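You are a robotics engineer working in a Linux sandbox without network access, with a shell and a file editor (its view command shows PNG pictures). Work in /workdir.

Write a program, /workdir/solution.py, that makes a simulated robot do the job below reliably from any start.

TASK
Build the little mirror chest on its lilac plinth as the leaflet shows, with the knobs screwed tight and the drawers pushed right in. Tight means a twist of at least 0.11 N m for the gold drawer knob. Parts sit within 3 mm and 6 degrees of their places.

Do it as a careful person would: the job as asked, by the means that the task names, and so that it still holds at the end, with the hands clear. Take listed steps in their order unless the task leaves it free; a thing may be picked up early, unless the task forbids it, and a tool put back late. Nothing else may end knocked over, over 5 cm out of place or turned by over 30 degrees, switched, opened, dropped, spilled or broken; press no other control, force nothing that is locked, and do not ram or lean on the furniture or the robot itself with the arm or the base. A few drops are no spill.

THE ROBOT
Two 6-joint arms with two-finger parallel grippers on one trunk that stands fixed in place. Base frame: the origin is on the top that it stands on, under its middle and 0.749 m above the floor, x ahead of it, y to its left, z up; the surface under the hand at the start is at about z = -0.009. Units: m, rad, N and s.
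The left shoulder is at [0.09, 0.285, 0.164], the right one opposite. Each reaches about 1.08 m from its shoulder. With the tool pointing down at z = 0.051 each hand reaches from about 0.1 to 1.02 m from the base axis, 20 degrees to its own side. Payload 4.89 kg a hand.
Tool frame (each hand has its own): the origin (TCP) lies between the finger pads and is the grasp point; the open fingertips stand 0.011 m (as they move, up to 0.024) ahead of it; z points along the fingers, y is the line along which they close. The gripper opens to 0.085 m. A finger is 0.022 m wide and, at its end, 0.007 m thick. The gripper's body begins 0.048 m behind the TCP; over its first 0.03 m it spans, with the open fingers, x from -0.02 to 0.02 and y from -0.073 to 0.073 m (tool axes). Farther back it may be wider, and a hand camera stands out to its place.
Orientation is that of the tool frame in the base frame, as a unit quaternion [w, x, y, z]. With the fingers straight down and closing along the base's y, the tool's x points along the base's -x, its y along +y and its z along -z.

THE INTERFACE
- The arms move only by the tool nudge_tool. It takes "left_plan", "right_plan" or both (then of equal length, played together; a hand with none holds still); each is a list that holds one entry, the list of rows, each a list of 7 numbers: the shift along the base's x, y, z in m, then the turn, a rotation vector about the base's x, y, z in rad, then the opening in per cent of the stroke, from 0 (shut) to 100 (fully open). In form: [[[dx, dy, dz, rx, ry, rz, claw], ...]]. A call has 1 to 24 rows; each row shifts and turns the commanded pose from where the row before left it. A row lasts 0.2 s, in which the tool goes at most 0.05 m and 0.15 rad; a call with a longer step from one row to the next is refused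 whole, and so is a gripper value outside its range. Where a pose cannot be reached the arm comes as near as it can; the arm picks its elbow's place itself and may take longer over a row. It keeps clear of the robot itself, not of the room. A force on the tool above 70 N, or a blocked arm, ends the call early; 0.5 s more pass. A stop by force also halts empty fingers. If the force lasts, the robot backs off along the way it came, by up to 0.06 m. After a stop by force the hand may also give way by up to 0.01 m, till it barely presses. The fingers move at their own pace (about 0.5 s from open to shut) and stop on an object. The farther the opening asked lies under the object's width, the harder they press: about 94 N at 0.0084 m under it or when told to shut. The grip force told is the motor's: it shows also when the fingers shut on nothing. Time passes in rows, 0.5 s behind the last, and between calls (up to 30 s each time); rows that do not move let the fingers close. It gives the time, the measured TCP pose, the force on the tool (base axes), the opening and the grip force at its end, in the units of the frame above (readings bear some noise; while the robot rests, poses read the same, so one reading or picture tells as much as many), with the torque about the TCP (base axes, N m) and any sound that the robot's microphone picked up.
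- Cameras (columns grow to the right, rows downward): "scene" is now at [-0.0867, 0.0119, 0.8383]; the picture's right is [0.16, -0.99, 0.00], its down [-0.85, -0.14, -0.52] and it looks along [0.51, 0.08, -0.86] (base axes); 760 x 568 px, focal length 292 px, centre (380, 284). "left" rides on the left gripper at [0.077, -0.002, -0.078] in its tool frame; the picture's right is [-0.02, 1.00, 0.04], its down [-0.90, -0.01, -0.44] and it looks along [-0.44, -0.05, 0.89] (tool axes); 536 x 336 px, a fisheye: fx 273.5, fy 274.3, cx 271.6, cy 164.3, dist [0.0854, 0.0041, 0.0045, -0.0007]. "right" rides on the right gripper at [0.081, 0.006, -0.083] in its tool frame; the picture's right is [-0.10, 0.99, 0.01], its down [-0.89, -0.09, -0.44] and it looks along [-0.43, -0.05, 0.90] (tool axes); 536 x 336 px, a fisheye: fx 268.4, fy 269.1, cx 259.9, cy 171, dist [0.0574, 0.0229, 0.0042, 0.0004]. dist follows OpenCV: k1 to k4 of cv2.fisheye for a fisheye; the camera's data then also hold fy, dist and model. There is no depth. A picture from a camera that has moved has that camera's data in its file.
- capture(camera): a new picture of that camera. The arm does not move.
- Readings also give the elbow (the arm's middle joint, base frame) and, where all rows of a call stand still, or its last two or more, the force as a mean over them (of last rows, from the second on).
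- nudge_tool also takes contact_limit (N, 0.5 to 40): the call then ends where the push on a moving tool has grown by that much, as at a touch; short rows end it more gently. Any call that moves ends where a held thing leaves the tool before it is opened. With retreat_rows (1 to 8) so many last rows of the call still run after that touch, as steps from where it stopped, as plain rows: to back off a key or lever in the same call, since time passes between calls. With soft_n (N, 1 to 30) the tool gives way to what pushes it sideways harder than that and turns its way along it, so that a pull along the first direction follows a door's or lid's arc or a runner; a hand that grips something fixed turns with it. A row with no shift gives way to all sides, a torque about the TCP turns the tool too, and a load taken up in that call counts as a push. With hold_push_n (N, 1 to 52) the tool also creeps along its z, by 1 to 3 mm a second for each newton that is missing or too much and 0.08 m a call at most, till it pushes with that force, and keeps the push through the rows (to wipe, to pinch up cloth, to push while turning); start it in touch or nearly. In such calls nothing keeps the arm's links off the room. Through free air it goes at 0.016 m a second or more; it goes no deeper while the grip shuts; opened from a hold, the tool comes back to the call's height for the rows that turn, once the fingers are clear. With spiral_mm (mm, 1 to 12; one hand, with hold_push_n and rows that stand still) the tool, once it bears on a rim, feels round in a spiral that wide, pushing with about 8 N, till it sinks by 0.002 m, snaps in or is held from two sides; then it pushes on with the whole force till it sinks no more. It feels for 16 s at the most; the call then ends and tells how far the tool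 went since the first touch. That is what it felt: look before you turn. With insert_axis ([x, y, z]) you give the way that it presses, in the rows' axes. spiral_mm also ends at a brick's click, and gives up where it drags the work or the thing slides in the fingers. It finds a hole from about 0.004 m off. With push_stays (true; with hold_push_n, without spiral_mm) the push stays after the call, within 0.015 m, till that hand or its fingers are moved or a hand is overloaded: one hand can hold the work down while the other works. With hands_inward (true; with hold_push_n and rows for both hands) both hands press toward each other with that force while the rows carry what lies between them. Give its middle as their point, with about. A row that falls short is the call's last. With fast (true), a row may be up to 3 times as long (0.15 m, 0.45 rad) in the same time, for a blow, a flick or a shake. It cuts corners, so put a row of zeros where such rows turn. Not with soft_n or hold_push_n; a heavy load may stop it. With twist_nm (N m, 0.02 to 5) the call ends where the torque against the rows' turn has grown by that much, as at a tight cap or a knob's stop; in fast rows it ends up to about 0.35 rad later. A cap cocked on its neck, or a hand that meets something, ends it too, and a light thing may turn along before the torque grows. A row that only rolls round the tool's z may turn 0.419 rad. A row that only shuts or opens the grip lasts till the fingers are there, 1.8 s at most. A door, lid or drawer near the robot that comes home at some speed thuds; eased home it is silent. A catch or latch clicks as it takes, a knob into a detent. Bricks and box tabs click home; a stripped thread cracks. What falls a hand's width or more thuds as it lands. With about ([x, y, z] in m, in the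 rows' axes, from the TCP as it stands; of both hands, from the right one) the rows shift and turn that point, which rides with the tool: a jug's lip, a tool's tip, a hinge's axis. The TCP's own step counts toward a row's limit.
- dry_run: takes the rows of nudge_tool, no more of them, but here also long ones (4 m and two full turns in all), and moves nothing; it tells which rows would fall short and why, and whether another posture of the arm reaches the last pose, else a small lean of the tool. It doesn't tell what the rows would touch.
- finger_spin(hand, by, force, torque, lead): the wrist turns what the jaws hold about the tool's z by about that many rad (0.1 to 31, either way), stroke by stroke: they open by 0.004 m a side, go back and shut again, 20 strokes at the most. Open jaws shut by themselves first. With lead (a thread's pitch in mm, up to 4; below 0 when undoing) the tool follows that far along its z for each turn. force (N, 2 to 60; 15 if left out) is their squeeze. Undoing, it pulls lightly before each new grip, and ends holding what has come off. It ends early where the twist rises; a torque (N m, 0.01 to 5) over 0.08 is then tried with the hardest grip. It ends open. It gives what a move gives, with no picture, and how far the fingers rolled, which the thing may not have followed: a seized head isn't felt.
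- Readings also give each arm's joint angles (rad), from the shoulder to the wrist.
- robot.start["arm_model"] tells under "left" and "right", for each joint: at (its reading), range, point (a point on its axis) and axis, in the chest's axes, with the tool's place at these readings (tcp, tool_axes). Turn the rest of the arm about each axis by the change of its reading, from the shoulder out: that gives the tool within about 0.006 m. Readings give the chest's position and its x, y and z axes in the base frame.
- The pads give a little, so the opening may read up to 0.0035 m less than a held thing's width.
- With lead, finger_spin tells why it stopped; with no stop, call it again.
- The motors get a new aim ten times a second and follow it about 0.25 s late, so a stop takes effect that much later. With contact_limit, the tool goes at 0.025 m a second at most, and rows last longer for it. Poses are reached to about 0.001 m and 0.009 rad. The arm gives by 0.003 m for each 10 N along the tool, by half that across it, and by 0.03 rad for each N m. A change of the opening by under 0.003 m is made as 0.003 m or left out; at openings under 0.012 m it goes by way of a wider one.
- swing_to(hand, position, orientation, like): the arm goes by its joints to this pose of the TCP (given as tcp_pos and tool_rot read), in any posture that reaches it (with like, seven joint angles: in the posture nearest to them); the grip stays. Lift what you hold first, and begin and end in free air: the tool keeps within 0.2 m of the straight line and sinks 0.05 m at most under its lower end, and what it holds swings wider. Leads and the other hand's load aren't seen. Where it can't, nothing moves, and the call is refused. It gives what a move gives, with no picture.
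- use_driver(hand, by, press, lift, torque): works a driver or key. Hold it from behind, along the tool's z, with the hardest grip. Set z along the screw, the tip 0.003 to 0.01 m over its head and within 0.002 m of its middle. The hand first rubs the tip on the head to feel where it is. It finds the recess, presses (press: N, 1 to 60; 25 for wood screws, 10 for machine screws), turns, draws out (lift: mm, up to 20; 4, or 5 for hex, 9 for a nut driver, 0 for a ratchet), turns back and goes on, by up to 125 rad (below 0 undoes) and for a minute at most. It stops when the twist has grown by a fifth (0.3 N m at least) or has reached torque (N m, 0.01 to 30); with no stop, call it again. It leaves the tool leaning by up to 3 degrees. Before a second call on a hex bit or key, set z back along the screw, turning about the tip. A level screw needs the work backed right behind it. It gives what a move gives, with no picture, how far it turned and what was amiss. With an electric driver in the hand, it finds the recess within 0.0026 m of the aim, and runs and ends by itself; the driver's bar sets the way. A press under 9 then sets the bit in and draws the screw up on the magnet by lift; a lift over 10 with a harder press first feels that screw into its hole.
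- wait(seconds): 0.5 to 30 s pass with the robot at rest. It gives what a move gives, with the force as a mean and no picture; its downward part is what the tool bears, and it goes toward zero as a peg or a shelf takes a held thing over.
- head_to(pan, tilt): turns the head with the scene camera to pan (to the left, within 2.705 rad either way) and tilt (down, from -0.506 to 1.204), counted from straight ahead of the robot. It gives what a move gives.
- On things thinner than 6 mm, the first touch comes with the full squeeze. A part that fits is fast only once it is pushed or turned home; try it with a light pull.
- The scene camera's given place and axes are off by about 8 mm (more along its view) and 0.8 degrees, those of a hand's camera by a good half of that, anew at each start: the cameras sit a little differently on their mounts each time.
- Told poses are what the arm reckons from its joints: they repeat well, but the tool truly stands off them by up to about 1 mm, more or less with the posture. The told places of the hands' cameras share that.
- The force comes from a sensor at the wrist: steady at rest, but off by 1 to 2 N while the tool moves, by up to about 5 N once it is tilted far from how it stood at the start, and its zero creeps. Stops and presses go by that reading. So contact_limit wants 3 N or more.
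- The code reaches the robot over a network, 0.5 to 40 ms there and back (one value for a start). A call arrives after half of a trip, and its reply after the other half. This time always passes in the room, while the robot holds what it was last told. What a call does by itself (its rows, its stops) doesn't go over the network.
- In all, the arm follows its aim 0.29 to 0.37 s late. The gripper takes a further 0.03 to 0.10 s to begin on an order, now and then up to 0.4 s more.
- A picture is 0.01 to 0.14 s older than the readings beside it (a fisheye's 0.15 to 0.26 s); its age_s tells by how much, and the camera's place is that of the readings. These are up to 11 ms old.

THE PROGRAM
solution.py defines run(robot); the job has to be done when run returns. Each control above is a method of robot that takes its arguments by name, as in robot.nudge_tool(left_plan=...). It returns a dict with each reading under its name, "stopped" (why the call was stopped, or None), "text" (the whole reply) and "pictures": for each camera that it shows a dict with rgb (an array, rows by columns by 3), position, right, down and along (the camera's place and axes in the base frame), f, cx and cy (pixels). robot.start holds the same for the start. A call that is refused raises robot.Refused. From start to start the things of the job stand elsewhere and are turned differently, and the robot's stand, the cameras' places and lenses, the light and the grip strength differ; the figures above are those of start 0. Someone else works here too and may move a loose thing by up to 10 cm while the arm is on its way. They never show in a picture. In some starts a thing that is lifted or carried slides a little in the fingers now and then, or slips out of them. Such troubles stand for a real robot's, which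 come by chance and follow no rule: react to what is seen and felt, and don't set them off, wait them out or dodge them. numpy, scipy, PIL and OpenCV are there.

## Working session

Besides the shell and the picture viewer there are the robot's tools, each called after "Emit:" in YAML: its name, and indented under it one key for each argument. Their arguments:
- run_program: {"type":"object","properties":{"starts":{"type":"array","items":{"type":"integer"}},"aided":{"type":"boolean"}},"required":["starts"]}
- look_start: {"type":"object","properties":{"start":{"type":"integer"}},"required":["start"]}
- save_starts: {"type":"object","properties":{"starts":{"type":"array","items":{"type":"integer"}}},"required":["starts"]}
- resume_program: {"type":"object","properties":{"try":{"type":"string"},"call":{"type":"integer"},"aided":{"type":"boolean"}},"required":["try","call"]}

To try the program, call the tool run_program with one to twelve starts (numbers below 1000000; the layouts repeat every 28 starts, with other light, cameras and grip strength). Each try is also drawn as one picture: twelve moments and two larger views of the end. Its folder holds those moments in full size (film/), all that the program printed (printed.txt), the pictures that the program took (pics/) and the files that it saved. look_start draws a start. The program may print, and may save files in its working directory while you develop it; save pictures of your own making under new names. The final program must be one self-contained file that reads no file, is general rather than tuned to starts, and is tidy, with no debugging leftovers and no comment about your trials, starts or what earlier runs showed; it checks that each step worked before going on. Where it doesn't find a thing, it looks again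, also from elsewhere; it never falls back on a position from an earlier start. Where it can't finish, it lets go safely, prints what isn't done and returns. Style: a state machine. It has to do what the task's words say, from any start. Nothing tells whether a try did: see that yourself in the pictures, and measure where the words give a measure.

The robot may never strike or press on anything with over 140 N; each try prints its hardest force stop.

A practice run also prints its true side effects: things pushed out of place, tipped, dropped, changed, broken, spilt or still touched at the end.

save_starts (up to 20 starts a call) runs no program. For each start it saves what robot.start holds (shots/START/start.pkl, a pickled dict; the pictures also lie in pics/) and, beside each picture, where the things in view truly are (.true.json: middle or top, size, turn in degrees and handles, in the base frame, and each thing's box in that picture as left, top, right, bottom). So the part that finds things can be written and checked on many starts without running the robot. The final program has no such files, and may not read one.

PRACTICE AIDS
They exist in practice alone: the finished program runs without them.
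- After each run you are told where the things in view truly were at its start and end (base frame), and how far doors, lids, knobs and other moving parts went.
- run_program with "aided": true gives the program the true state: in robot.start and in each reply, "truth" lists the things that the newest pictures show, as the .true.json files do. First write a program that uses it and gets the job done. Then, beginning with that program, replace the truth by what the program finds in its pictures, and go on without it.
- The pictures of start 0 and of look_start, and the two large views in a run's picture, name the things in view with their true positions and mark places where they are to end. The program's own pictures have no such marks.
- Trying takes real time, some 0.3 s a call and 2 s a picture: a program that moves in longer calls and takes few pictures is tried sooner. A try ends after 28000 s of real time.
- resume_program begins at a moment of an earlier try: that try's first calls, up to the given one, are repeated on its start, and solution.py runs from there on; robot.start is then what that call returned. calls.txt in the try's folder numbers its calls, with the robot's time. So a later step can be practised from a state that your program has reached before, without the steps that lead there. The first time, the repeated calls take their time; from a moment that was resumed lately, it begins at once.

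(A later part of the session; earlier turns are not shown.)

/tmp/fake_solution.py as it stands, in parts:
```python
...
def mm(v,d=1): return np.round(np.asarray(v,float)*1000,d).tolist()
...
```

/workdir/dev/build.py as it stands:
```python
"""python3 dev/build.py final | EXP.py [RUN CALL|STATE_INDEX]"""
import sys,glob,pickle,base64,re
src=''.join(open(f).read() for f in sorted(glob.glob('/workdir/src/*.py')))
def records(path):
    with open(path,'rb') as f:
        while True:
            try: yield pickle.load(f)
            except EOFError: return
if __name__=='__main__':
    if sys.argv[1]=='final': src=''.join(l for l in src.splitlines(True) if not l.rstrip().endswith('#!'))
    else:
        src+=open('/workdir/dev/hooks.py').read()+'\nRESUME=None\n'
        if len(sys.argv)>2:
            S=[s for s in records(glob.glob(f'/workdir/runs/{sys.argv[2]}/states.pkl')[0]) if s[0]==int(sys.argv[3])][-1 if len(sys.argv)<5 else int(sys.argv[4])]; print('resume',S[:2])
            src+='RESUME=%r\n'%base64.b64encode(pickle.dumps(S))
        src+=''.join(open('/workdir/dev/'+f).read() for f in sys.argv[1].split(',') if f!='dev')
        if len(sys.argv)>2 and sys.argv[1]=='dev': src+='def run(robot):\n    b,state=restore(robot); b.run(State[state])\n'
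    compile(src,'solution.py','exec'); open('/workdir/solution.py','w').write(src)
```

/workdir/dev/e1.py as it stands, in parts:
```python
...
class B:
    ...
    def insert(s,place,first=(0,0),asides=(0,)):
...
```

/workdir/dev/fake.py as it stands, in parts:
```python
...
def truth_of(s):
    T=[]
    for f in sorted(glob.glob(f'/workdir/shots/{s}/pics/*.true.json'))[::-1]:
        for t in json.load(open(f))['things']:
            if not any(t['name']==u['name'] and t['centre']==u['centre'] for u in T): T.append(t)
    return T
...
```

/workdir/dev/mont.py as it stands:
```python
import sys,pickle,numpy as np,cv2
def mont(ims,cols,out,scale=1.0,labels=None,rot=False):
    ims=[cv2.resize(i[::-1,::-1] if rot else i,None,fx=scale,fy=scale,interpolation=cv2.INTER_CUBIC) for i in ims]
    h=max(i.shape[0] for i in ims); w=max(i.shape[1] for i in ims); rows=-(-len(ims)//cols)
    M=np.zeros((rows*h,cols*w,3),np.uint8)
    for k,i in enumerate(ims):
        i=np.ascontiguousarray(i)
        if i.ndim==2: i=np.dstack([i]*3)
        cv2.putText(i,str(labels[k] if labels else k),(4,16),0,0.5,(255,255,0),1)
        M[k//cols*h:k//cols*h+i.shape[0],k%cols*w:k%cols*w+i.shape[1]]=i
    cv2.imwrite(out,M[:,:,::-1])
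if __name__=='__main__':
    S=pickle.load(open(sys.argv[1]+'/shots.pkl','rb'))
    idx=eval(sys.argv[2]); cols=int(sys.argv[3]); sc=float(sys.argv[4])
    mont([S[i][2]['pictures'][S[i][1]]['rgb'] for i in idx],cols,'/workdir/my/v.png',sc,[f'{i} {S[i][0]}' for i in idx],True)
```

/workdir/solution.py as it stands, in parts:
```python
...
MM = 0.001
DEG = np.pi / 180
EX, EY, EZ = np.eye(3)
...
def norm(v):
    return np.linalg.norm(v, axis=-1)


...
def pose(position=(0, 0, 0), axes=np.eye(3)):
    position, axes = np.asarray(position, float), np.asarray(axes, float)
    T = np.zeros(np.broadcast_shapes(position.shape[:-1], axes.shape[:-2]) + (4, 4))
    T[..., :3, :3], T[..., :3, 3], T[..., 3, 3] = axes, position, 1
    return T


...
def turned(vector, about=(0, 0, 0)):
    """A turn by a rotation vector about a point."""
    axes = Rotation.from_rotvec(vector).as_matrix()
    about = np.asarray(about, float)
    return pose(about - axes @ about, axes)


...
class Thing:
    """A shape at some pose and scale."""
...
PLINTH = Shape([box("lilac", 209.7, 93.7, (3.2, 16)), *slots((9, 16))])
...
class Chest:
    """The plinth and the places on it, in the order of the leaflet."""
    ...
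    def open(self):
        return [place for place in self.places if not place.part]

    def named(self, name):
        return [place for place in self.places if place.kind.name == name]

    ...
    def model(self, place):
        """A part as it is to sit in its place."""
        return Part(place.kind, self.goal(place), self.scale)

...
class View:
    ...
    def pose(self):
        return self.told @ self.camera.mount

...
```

View /workdir/my/end050.png

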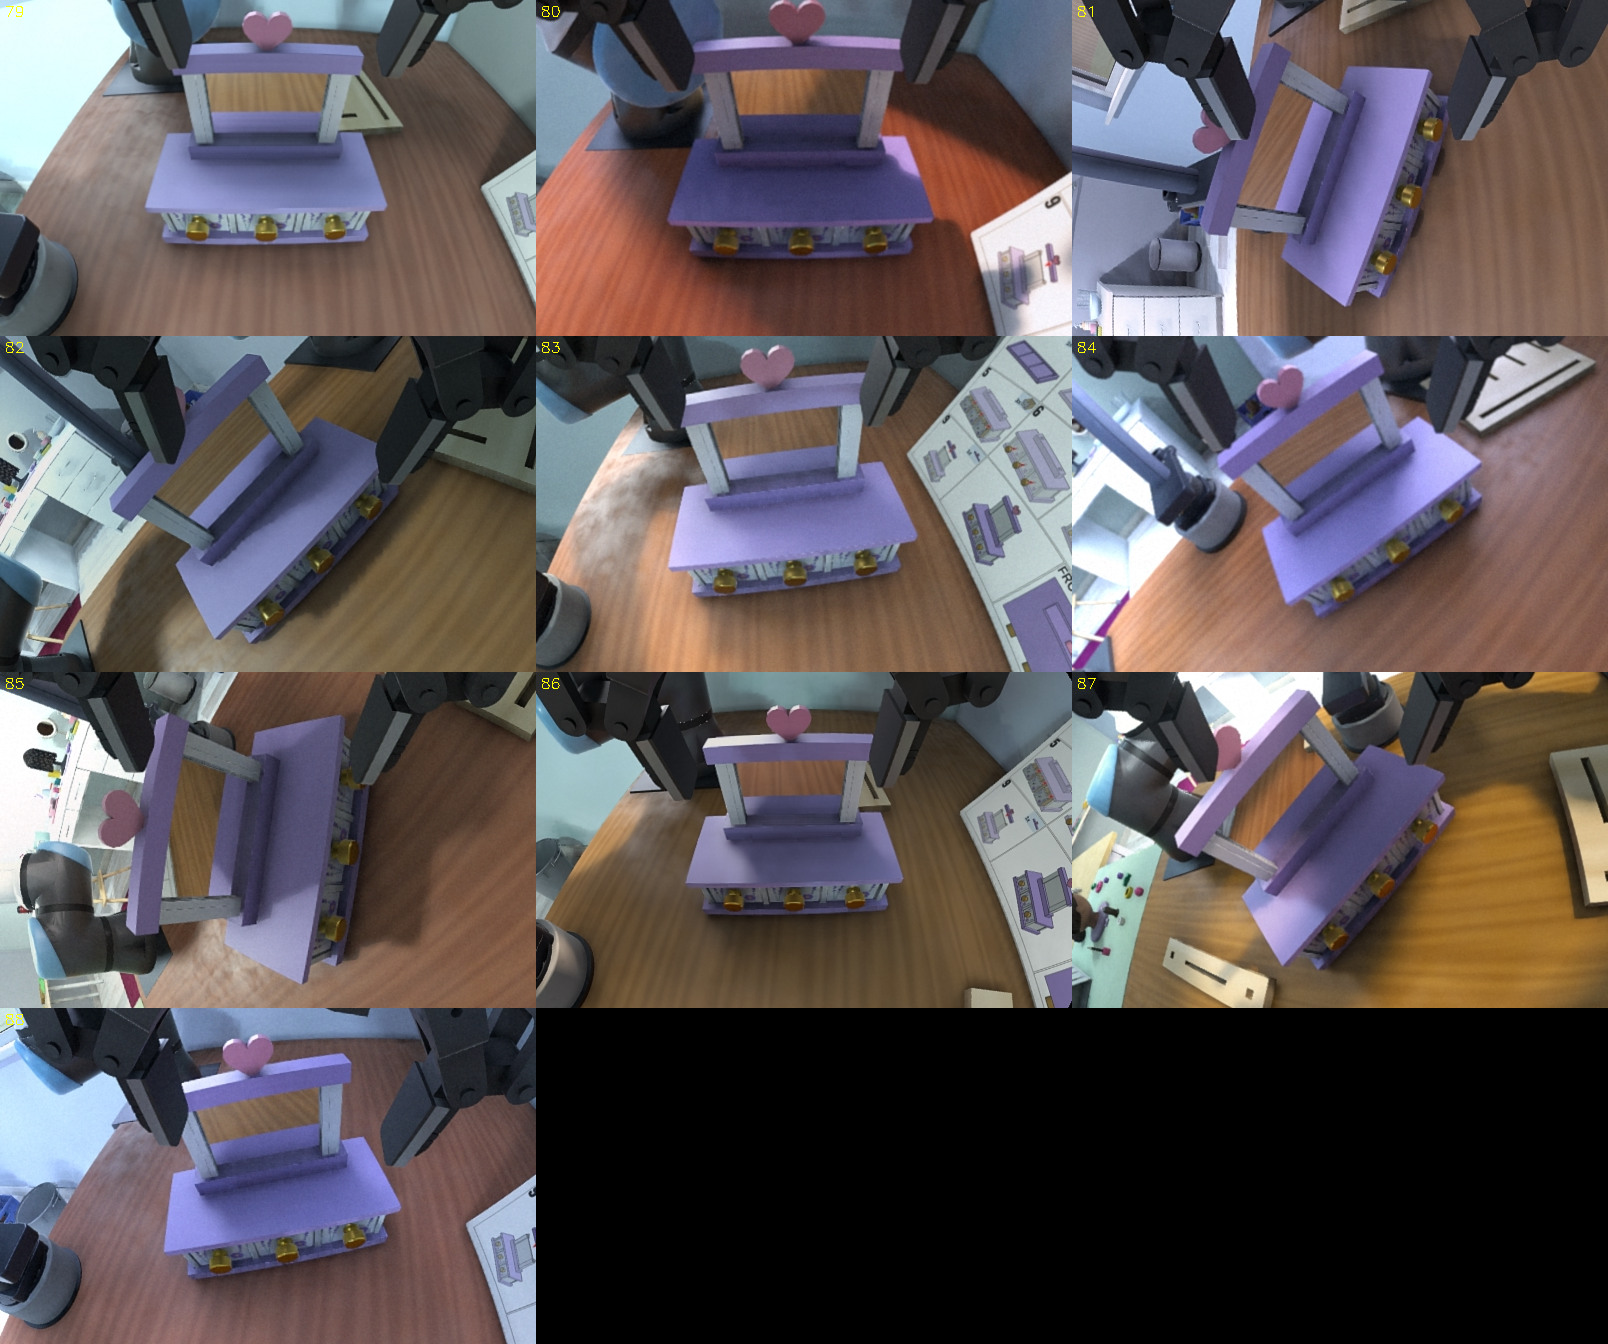

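```bash
cd /workdir; cmp solution.py runs/050_start88/solution.py && echo same
cat > dev/check050.py <<'EOF'
exec(open('/workdir/dev/load.py').read().split("if __name__")[0])
E={79:"235 108 5 0|s 146 103 33|l 234 143 33|t 235 108 68|d 234 101 34|d 175 101 34|d 294 102 34|o 287 128 112|o 182 127 112|p 234 127 114|r 235 128 168|k 294 63 34|k 176 63 34|k 235 63 34",
80:"296 217 8 1|s 392 212 37|s 328 212 37|s 265 211 37|s 201 211 37|l 296 255 37|t 296 217 75|d 233 210 38|d 296 211 38|d 359 211 38|o 239 237 122|o 353 238 122|p 296 237 124|r 296 237 182|k 297 169 38|k 233 168 38",
81:"200 -12 0 65|s 241 67 28|s 216 13 28|s 192 -41 28|s 167 -95 28|l 168 3 28|t 200 -12 63|d 206 -15 28|d 230 39 28|d 180 -68 28|o 161 -52 107|o 205 43 107|p 183 -4 108|r 183 -5 162|k 241 -31 28|k 215 -84 28",
82:"226 48 4 83|s 235 79 34|s 227 15 34|s 219 -49 34|l 188 53 34|t 226 48 72|d 225 -17 34|d 240 112 34|d 232 47 34|o 198 -7 120|o 212 107 120|p 205 50 122|r 206 50 181|k 282 106 34|k 267 -22 34|k 274 42 34",
83:"292 109 8 6|s 391 114 39|s 325 107 39|s 260 101 39|s 195 95 39|t 292 110 78|d 292 103 39|d 358 109 39|d 228 96 39|o 348 136 126|o 232 125 126|p 290 131 128|r 290 130 188|k 362 67 39|k 296 60 39|k 231 53 39",
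84:"232 136 -2 73|s 245 163 26|s 262 219 26|s 228 107 26|s 212 51 26|l 199 146 26|t 232 137 60|d 222 79 26|d 255 190 26|d 238 134 26|o 230 192 103|o 200 92 103|p 215 142 105|r 215 142 158|k 275 124 26|k 259 69 26",
85:"256 21 8 124|s 205 106 39|s 242 51 39|s 278 -4 39|s 315 -59 39|l 223 -2 39|t 256 20 78|d 298 -30 39|d 224 79 39|d 260 25 39|o 271 -40 127|o 205 57 127|p 238 8 129|r 238 8 189|k 296 49 39|k 260 103 39",
86:"268 140 2 1|s 356 137 30|s 297 136 30|s 238 135 30|s 180 133 30|t 268 140 65|d 325 136 30|d 209 133 30|d 267 134 30|o 319 160 108|o 216 158 108|p 268 159 110|r 267 159 163|k 210 95 30|k 268 96 30|k 326 98 30",
87:"228 -37 3 132|s 168 39 34|s 210 -10 34|s 253 -57 34|s 296 -106 34|l 199 -62 34|t 228 -37 72|d 275 -80 34|d 232 -32 34|d 190 15 34|o 251 -93 119|o 174 -8 119|p 212 -50 121|r 213 -50 180|k 222 43 34|k 306 -52 34",
88:"295 82 6 9|s 384 91 34|s 325 82 34|s 207 64 34|s 266 73 34|t 295 82 69|d 295 76 34|d 237 67 34|d 355 85 34|o 239 93 113|o 344 109 113|p 291 101 115|r 292 101 169|k 243 28 34|k 361 46 34|k 301 37 34"}
N=dict(s='short wall',l='long wall',t='top',d='drawer',o='post',p='pane',r='rail',k='knob')
for s,e in E.items():
    head,*rest=e.split('|'); x,y,z,yaw=map(float,head.split())
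    t=[t for t in truth_of(s%28) if 'plinth' in t['name']][0]
    c=Chest(Thing(PLINTH,pose([x*MM,y*MM,t['foot_top_z'][0]])@turned(EZ*yaw*DEG),t['size'][0]/.21))
    for p in c.places: p.part=c.model(p)
    W={}
    for r in rest:
        k,*v=r.split(); v=np.array(v,float)*MM
        W[k]=max(W.get(k,0),min(norm(p.part.middle-v) for p in c.named(N[k])))
    print(s,{N[k]:mm(v) for k,v in W.items()})
EOF
python3 dev/check050.py; grep -nE "open\(|pickle|import os|\btrial(s)? [0-9]|start [0-9]|run [0-9]|TODO|truth" solution.py; sed -n 1,32p solution.py
python3 - <<'EOF'
import sys,glob,cv2; sys.path.insert(0,'/workdir/dev')
from mont import mont
I=[];L=[]
for s in range(79,89):
    F=sorted(glob.glob(f'/workdir/runs/050_start{s}/film/*.png'))
    for f,n in((F[0],'a'),(F[-1],'z')): I.append(cv2.imread(f)[...,::-1].copy()); L.append(f'{s}{n}')
print(I[0].shape); mont(I,4,'/workdir/my/racks050.png',480/I[0].shape[1],L,True)
EOF
```

```text
same
79 {'short wall': 0.5, 'long wall': 1.0, 'top': 0.4, 'drawer': 1.7, 'post': 1.3, 'pane': 1.0, 'rail': 1.3, 'knob': 1.1}
80 {'short wall': 1.9, 'long wall': 1.1, 'top': 0.7, 'drawer': 1.3, 'post': 1.1, 'pane': 0.8, 'rail': 0.7, 'knob': 0.8}
81 {'short wall': 1.3, 'long wall': 0.8, 'top': 0.6, 'drawer': 1.1, 'post': 1.2, 'pane': 0.2, 'rail': 1.0, 'knob': 1.2}
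82 {'short wall': 0.6, 'long wall': 0.5, 'top': 0.8, 'drawer': 1.2, 'post': 1.0, 'pane': 0.9, 'rail': 0.6, 'knob': 1.5}
83 {'short wall': 1.4, 'top': 1.0, 'drawer': 0.8, 'post': 1.4, 'pane': 1.4, 'rail': 0.5, 'knob': 1.4}
84 {'short wall': 1.2, 'long wall': 0.4, 'top': 1.0, 'drawer': 1.7, 'post': 1.3, 'pane': 0.9, 'rail': 0.9, 'knob': 2.9}
85 {'short wall': 1.3, 'long wall': 1.3, 'top': 1.1, 'drawer': 1.3, 'post': 1.4, 'pane': 1.6, 'rail': 1.5, 'knob': 0.9}
86 {'short wall': 0.9, 'top': 0.4, 'drawer': 1.7, 'post': 0.9, 'pane': 0.6, 'rail': 0.8, 'knob': 1.4}
87 {'short wall': 1.4, 'long wall': 1.1, 'top': 0.6, 'drawer': 1.1, 'post': 0.7, 'pane': 1.1, 'rail': 1.0, 'knob': 1.5}
88 {'short wall': 0.9, 'top': 0.1, 'drawer': 1.0, 'post': 0.9, 'pane': 1.1, 'rail': 0.4, 'knob': 1.5}
550:    def open(self):
"""Build the little mirror chest in the order of its leaflet.

The parts are found by colour and outline and located by fitting their edges in
the pictures of the hand cameras. Grasps and paths are planned against a model
of the desk. A state machine fetches, fits and checks one part after the other.
"""
import contextlib
import copy
import enum
import functools
import heapq
import itertools
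from collections import namedtuple

import cv2
import numpy as np
from scipy import ndimage, spatial
from scipy.sparse import csgraph
from scipy.spatial.transform import Rotation

MM = 0.001
DEG = np.pi / 180
EX, EY, EZ = np.eye(3)
SIDES = ("left", "right")
CORNERS = np.array(list(itertools.product((-1, 1), repeat=3)))
NEIGHBOURS = np.array(list(itertools.product((-1, 0, 1), repeat=3)))


class Trouble(Exception):
    """A step did not work out; the state machine decides how to go on."""


(400, 640, 3)
```

View /workdir/my/racks050.png

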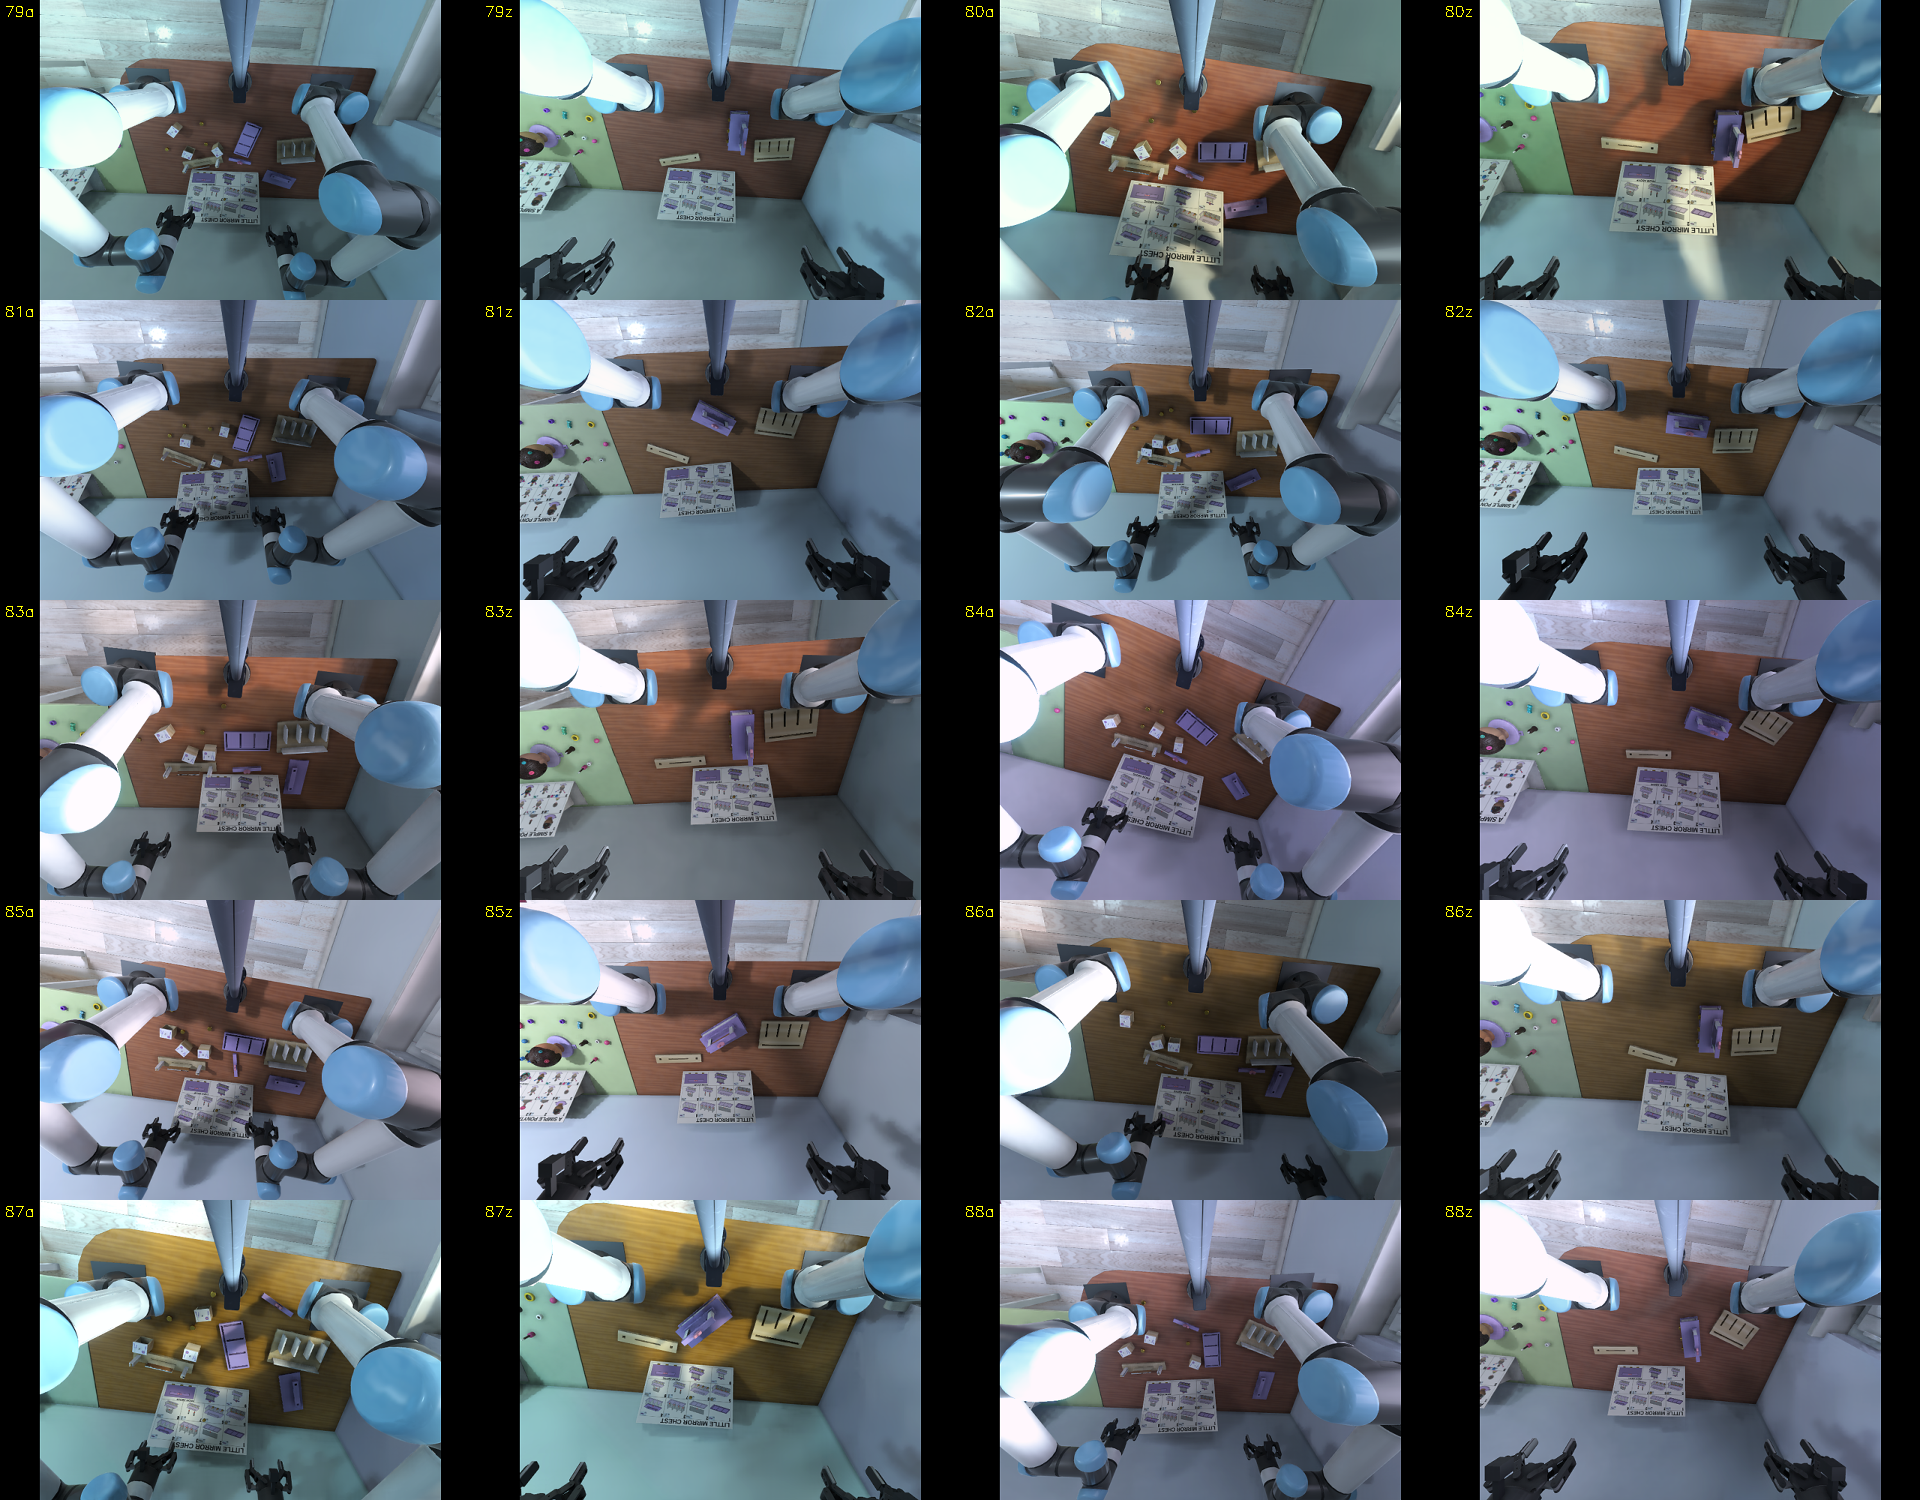

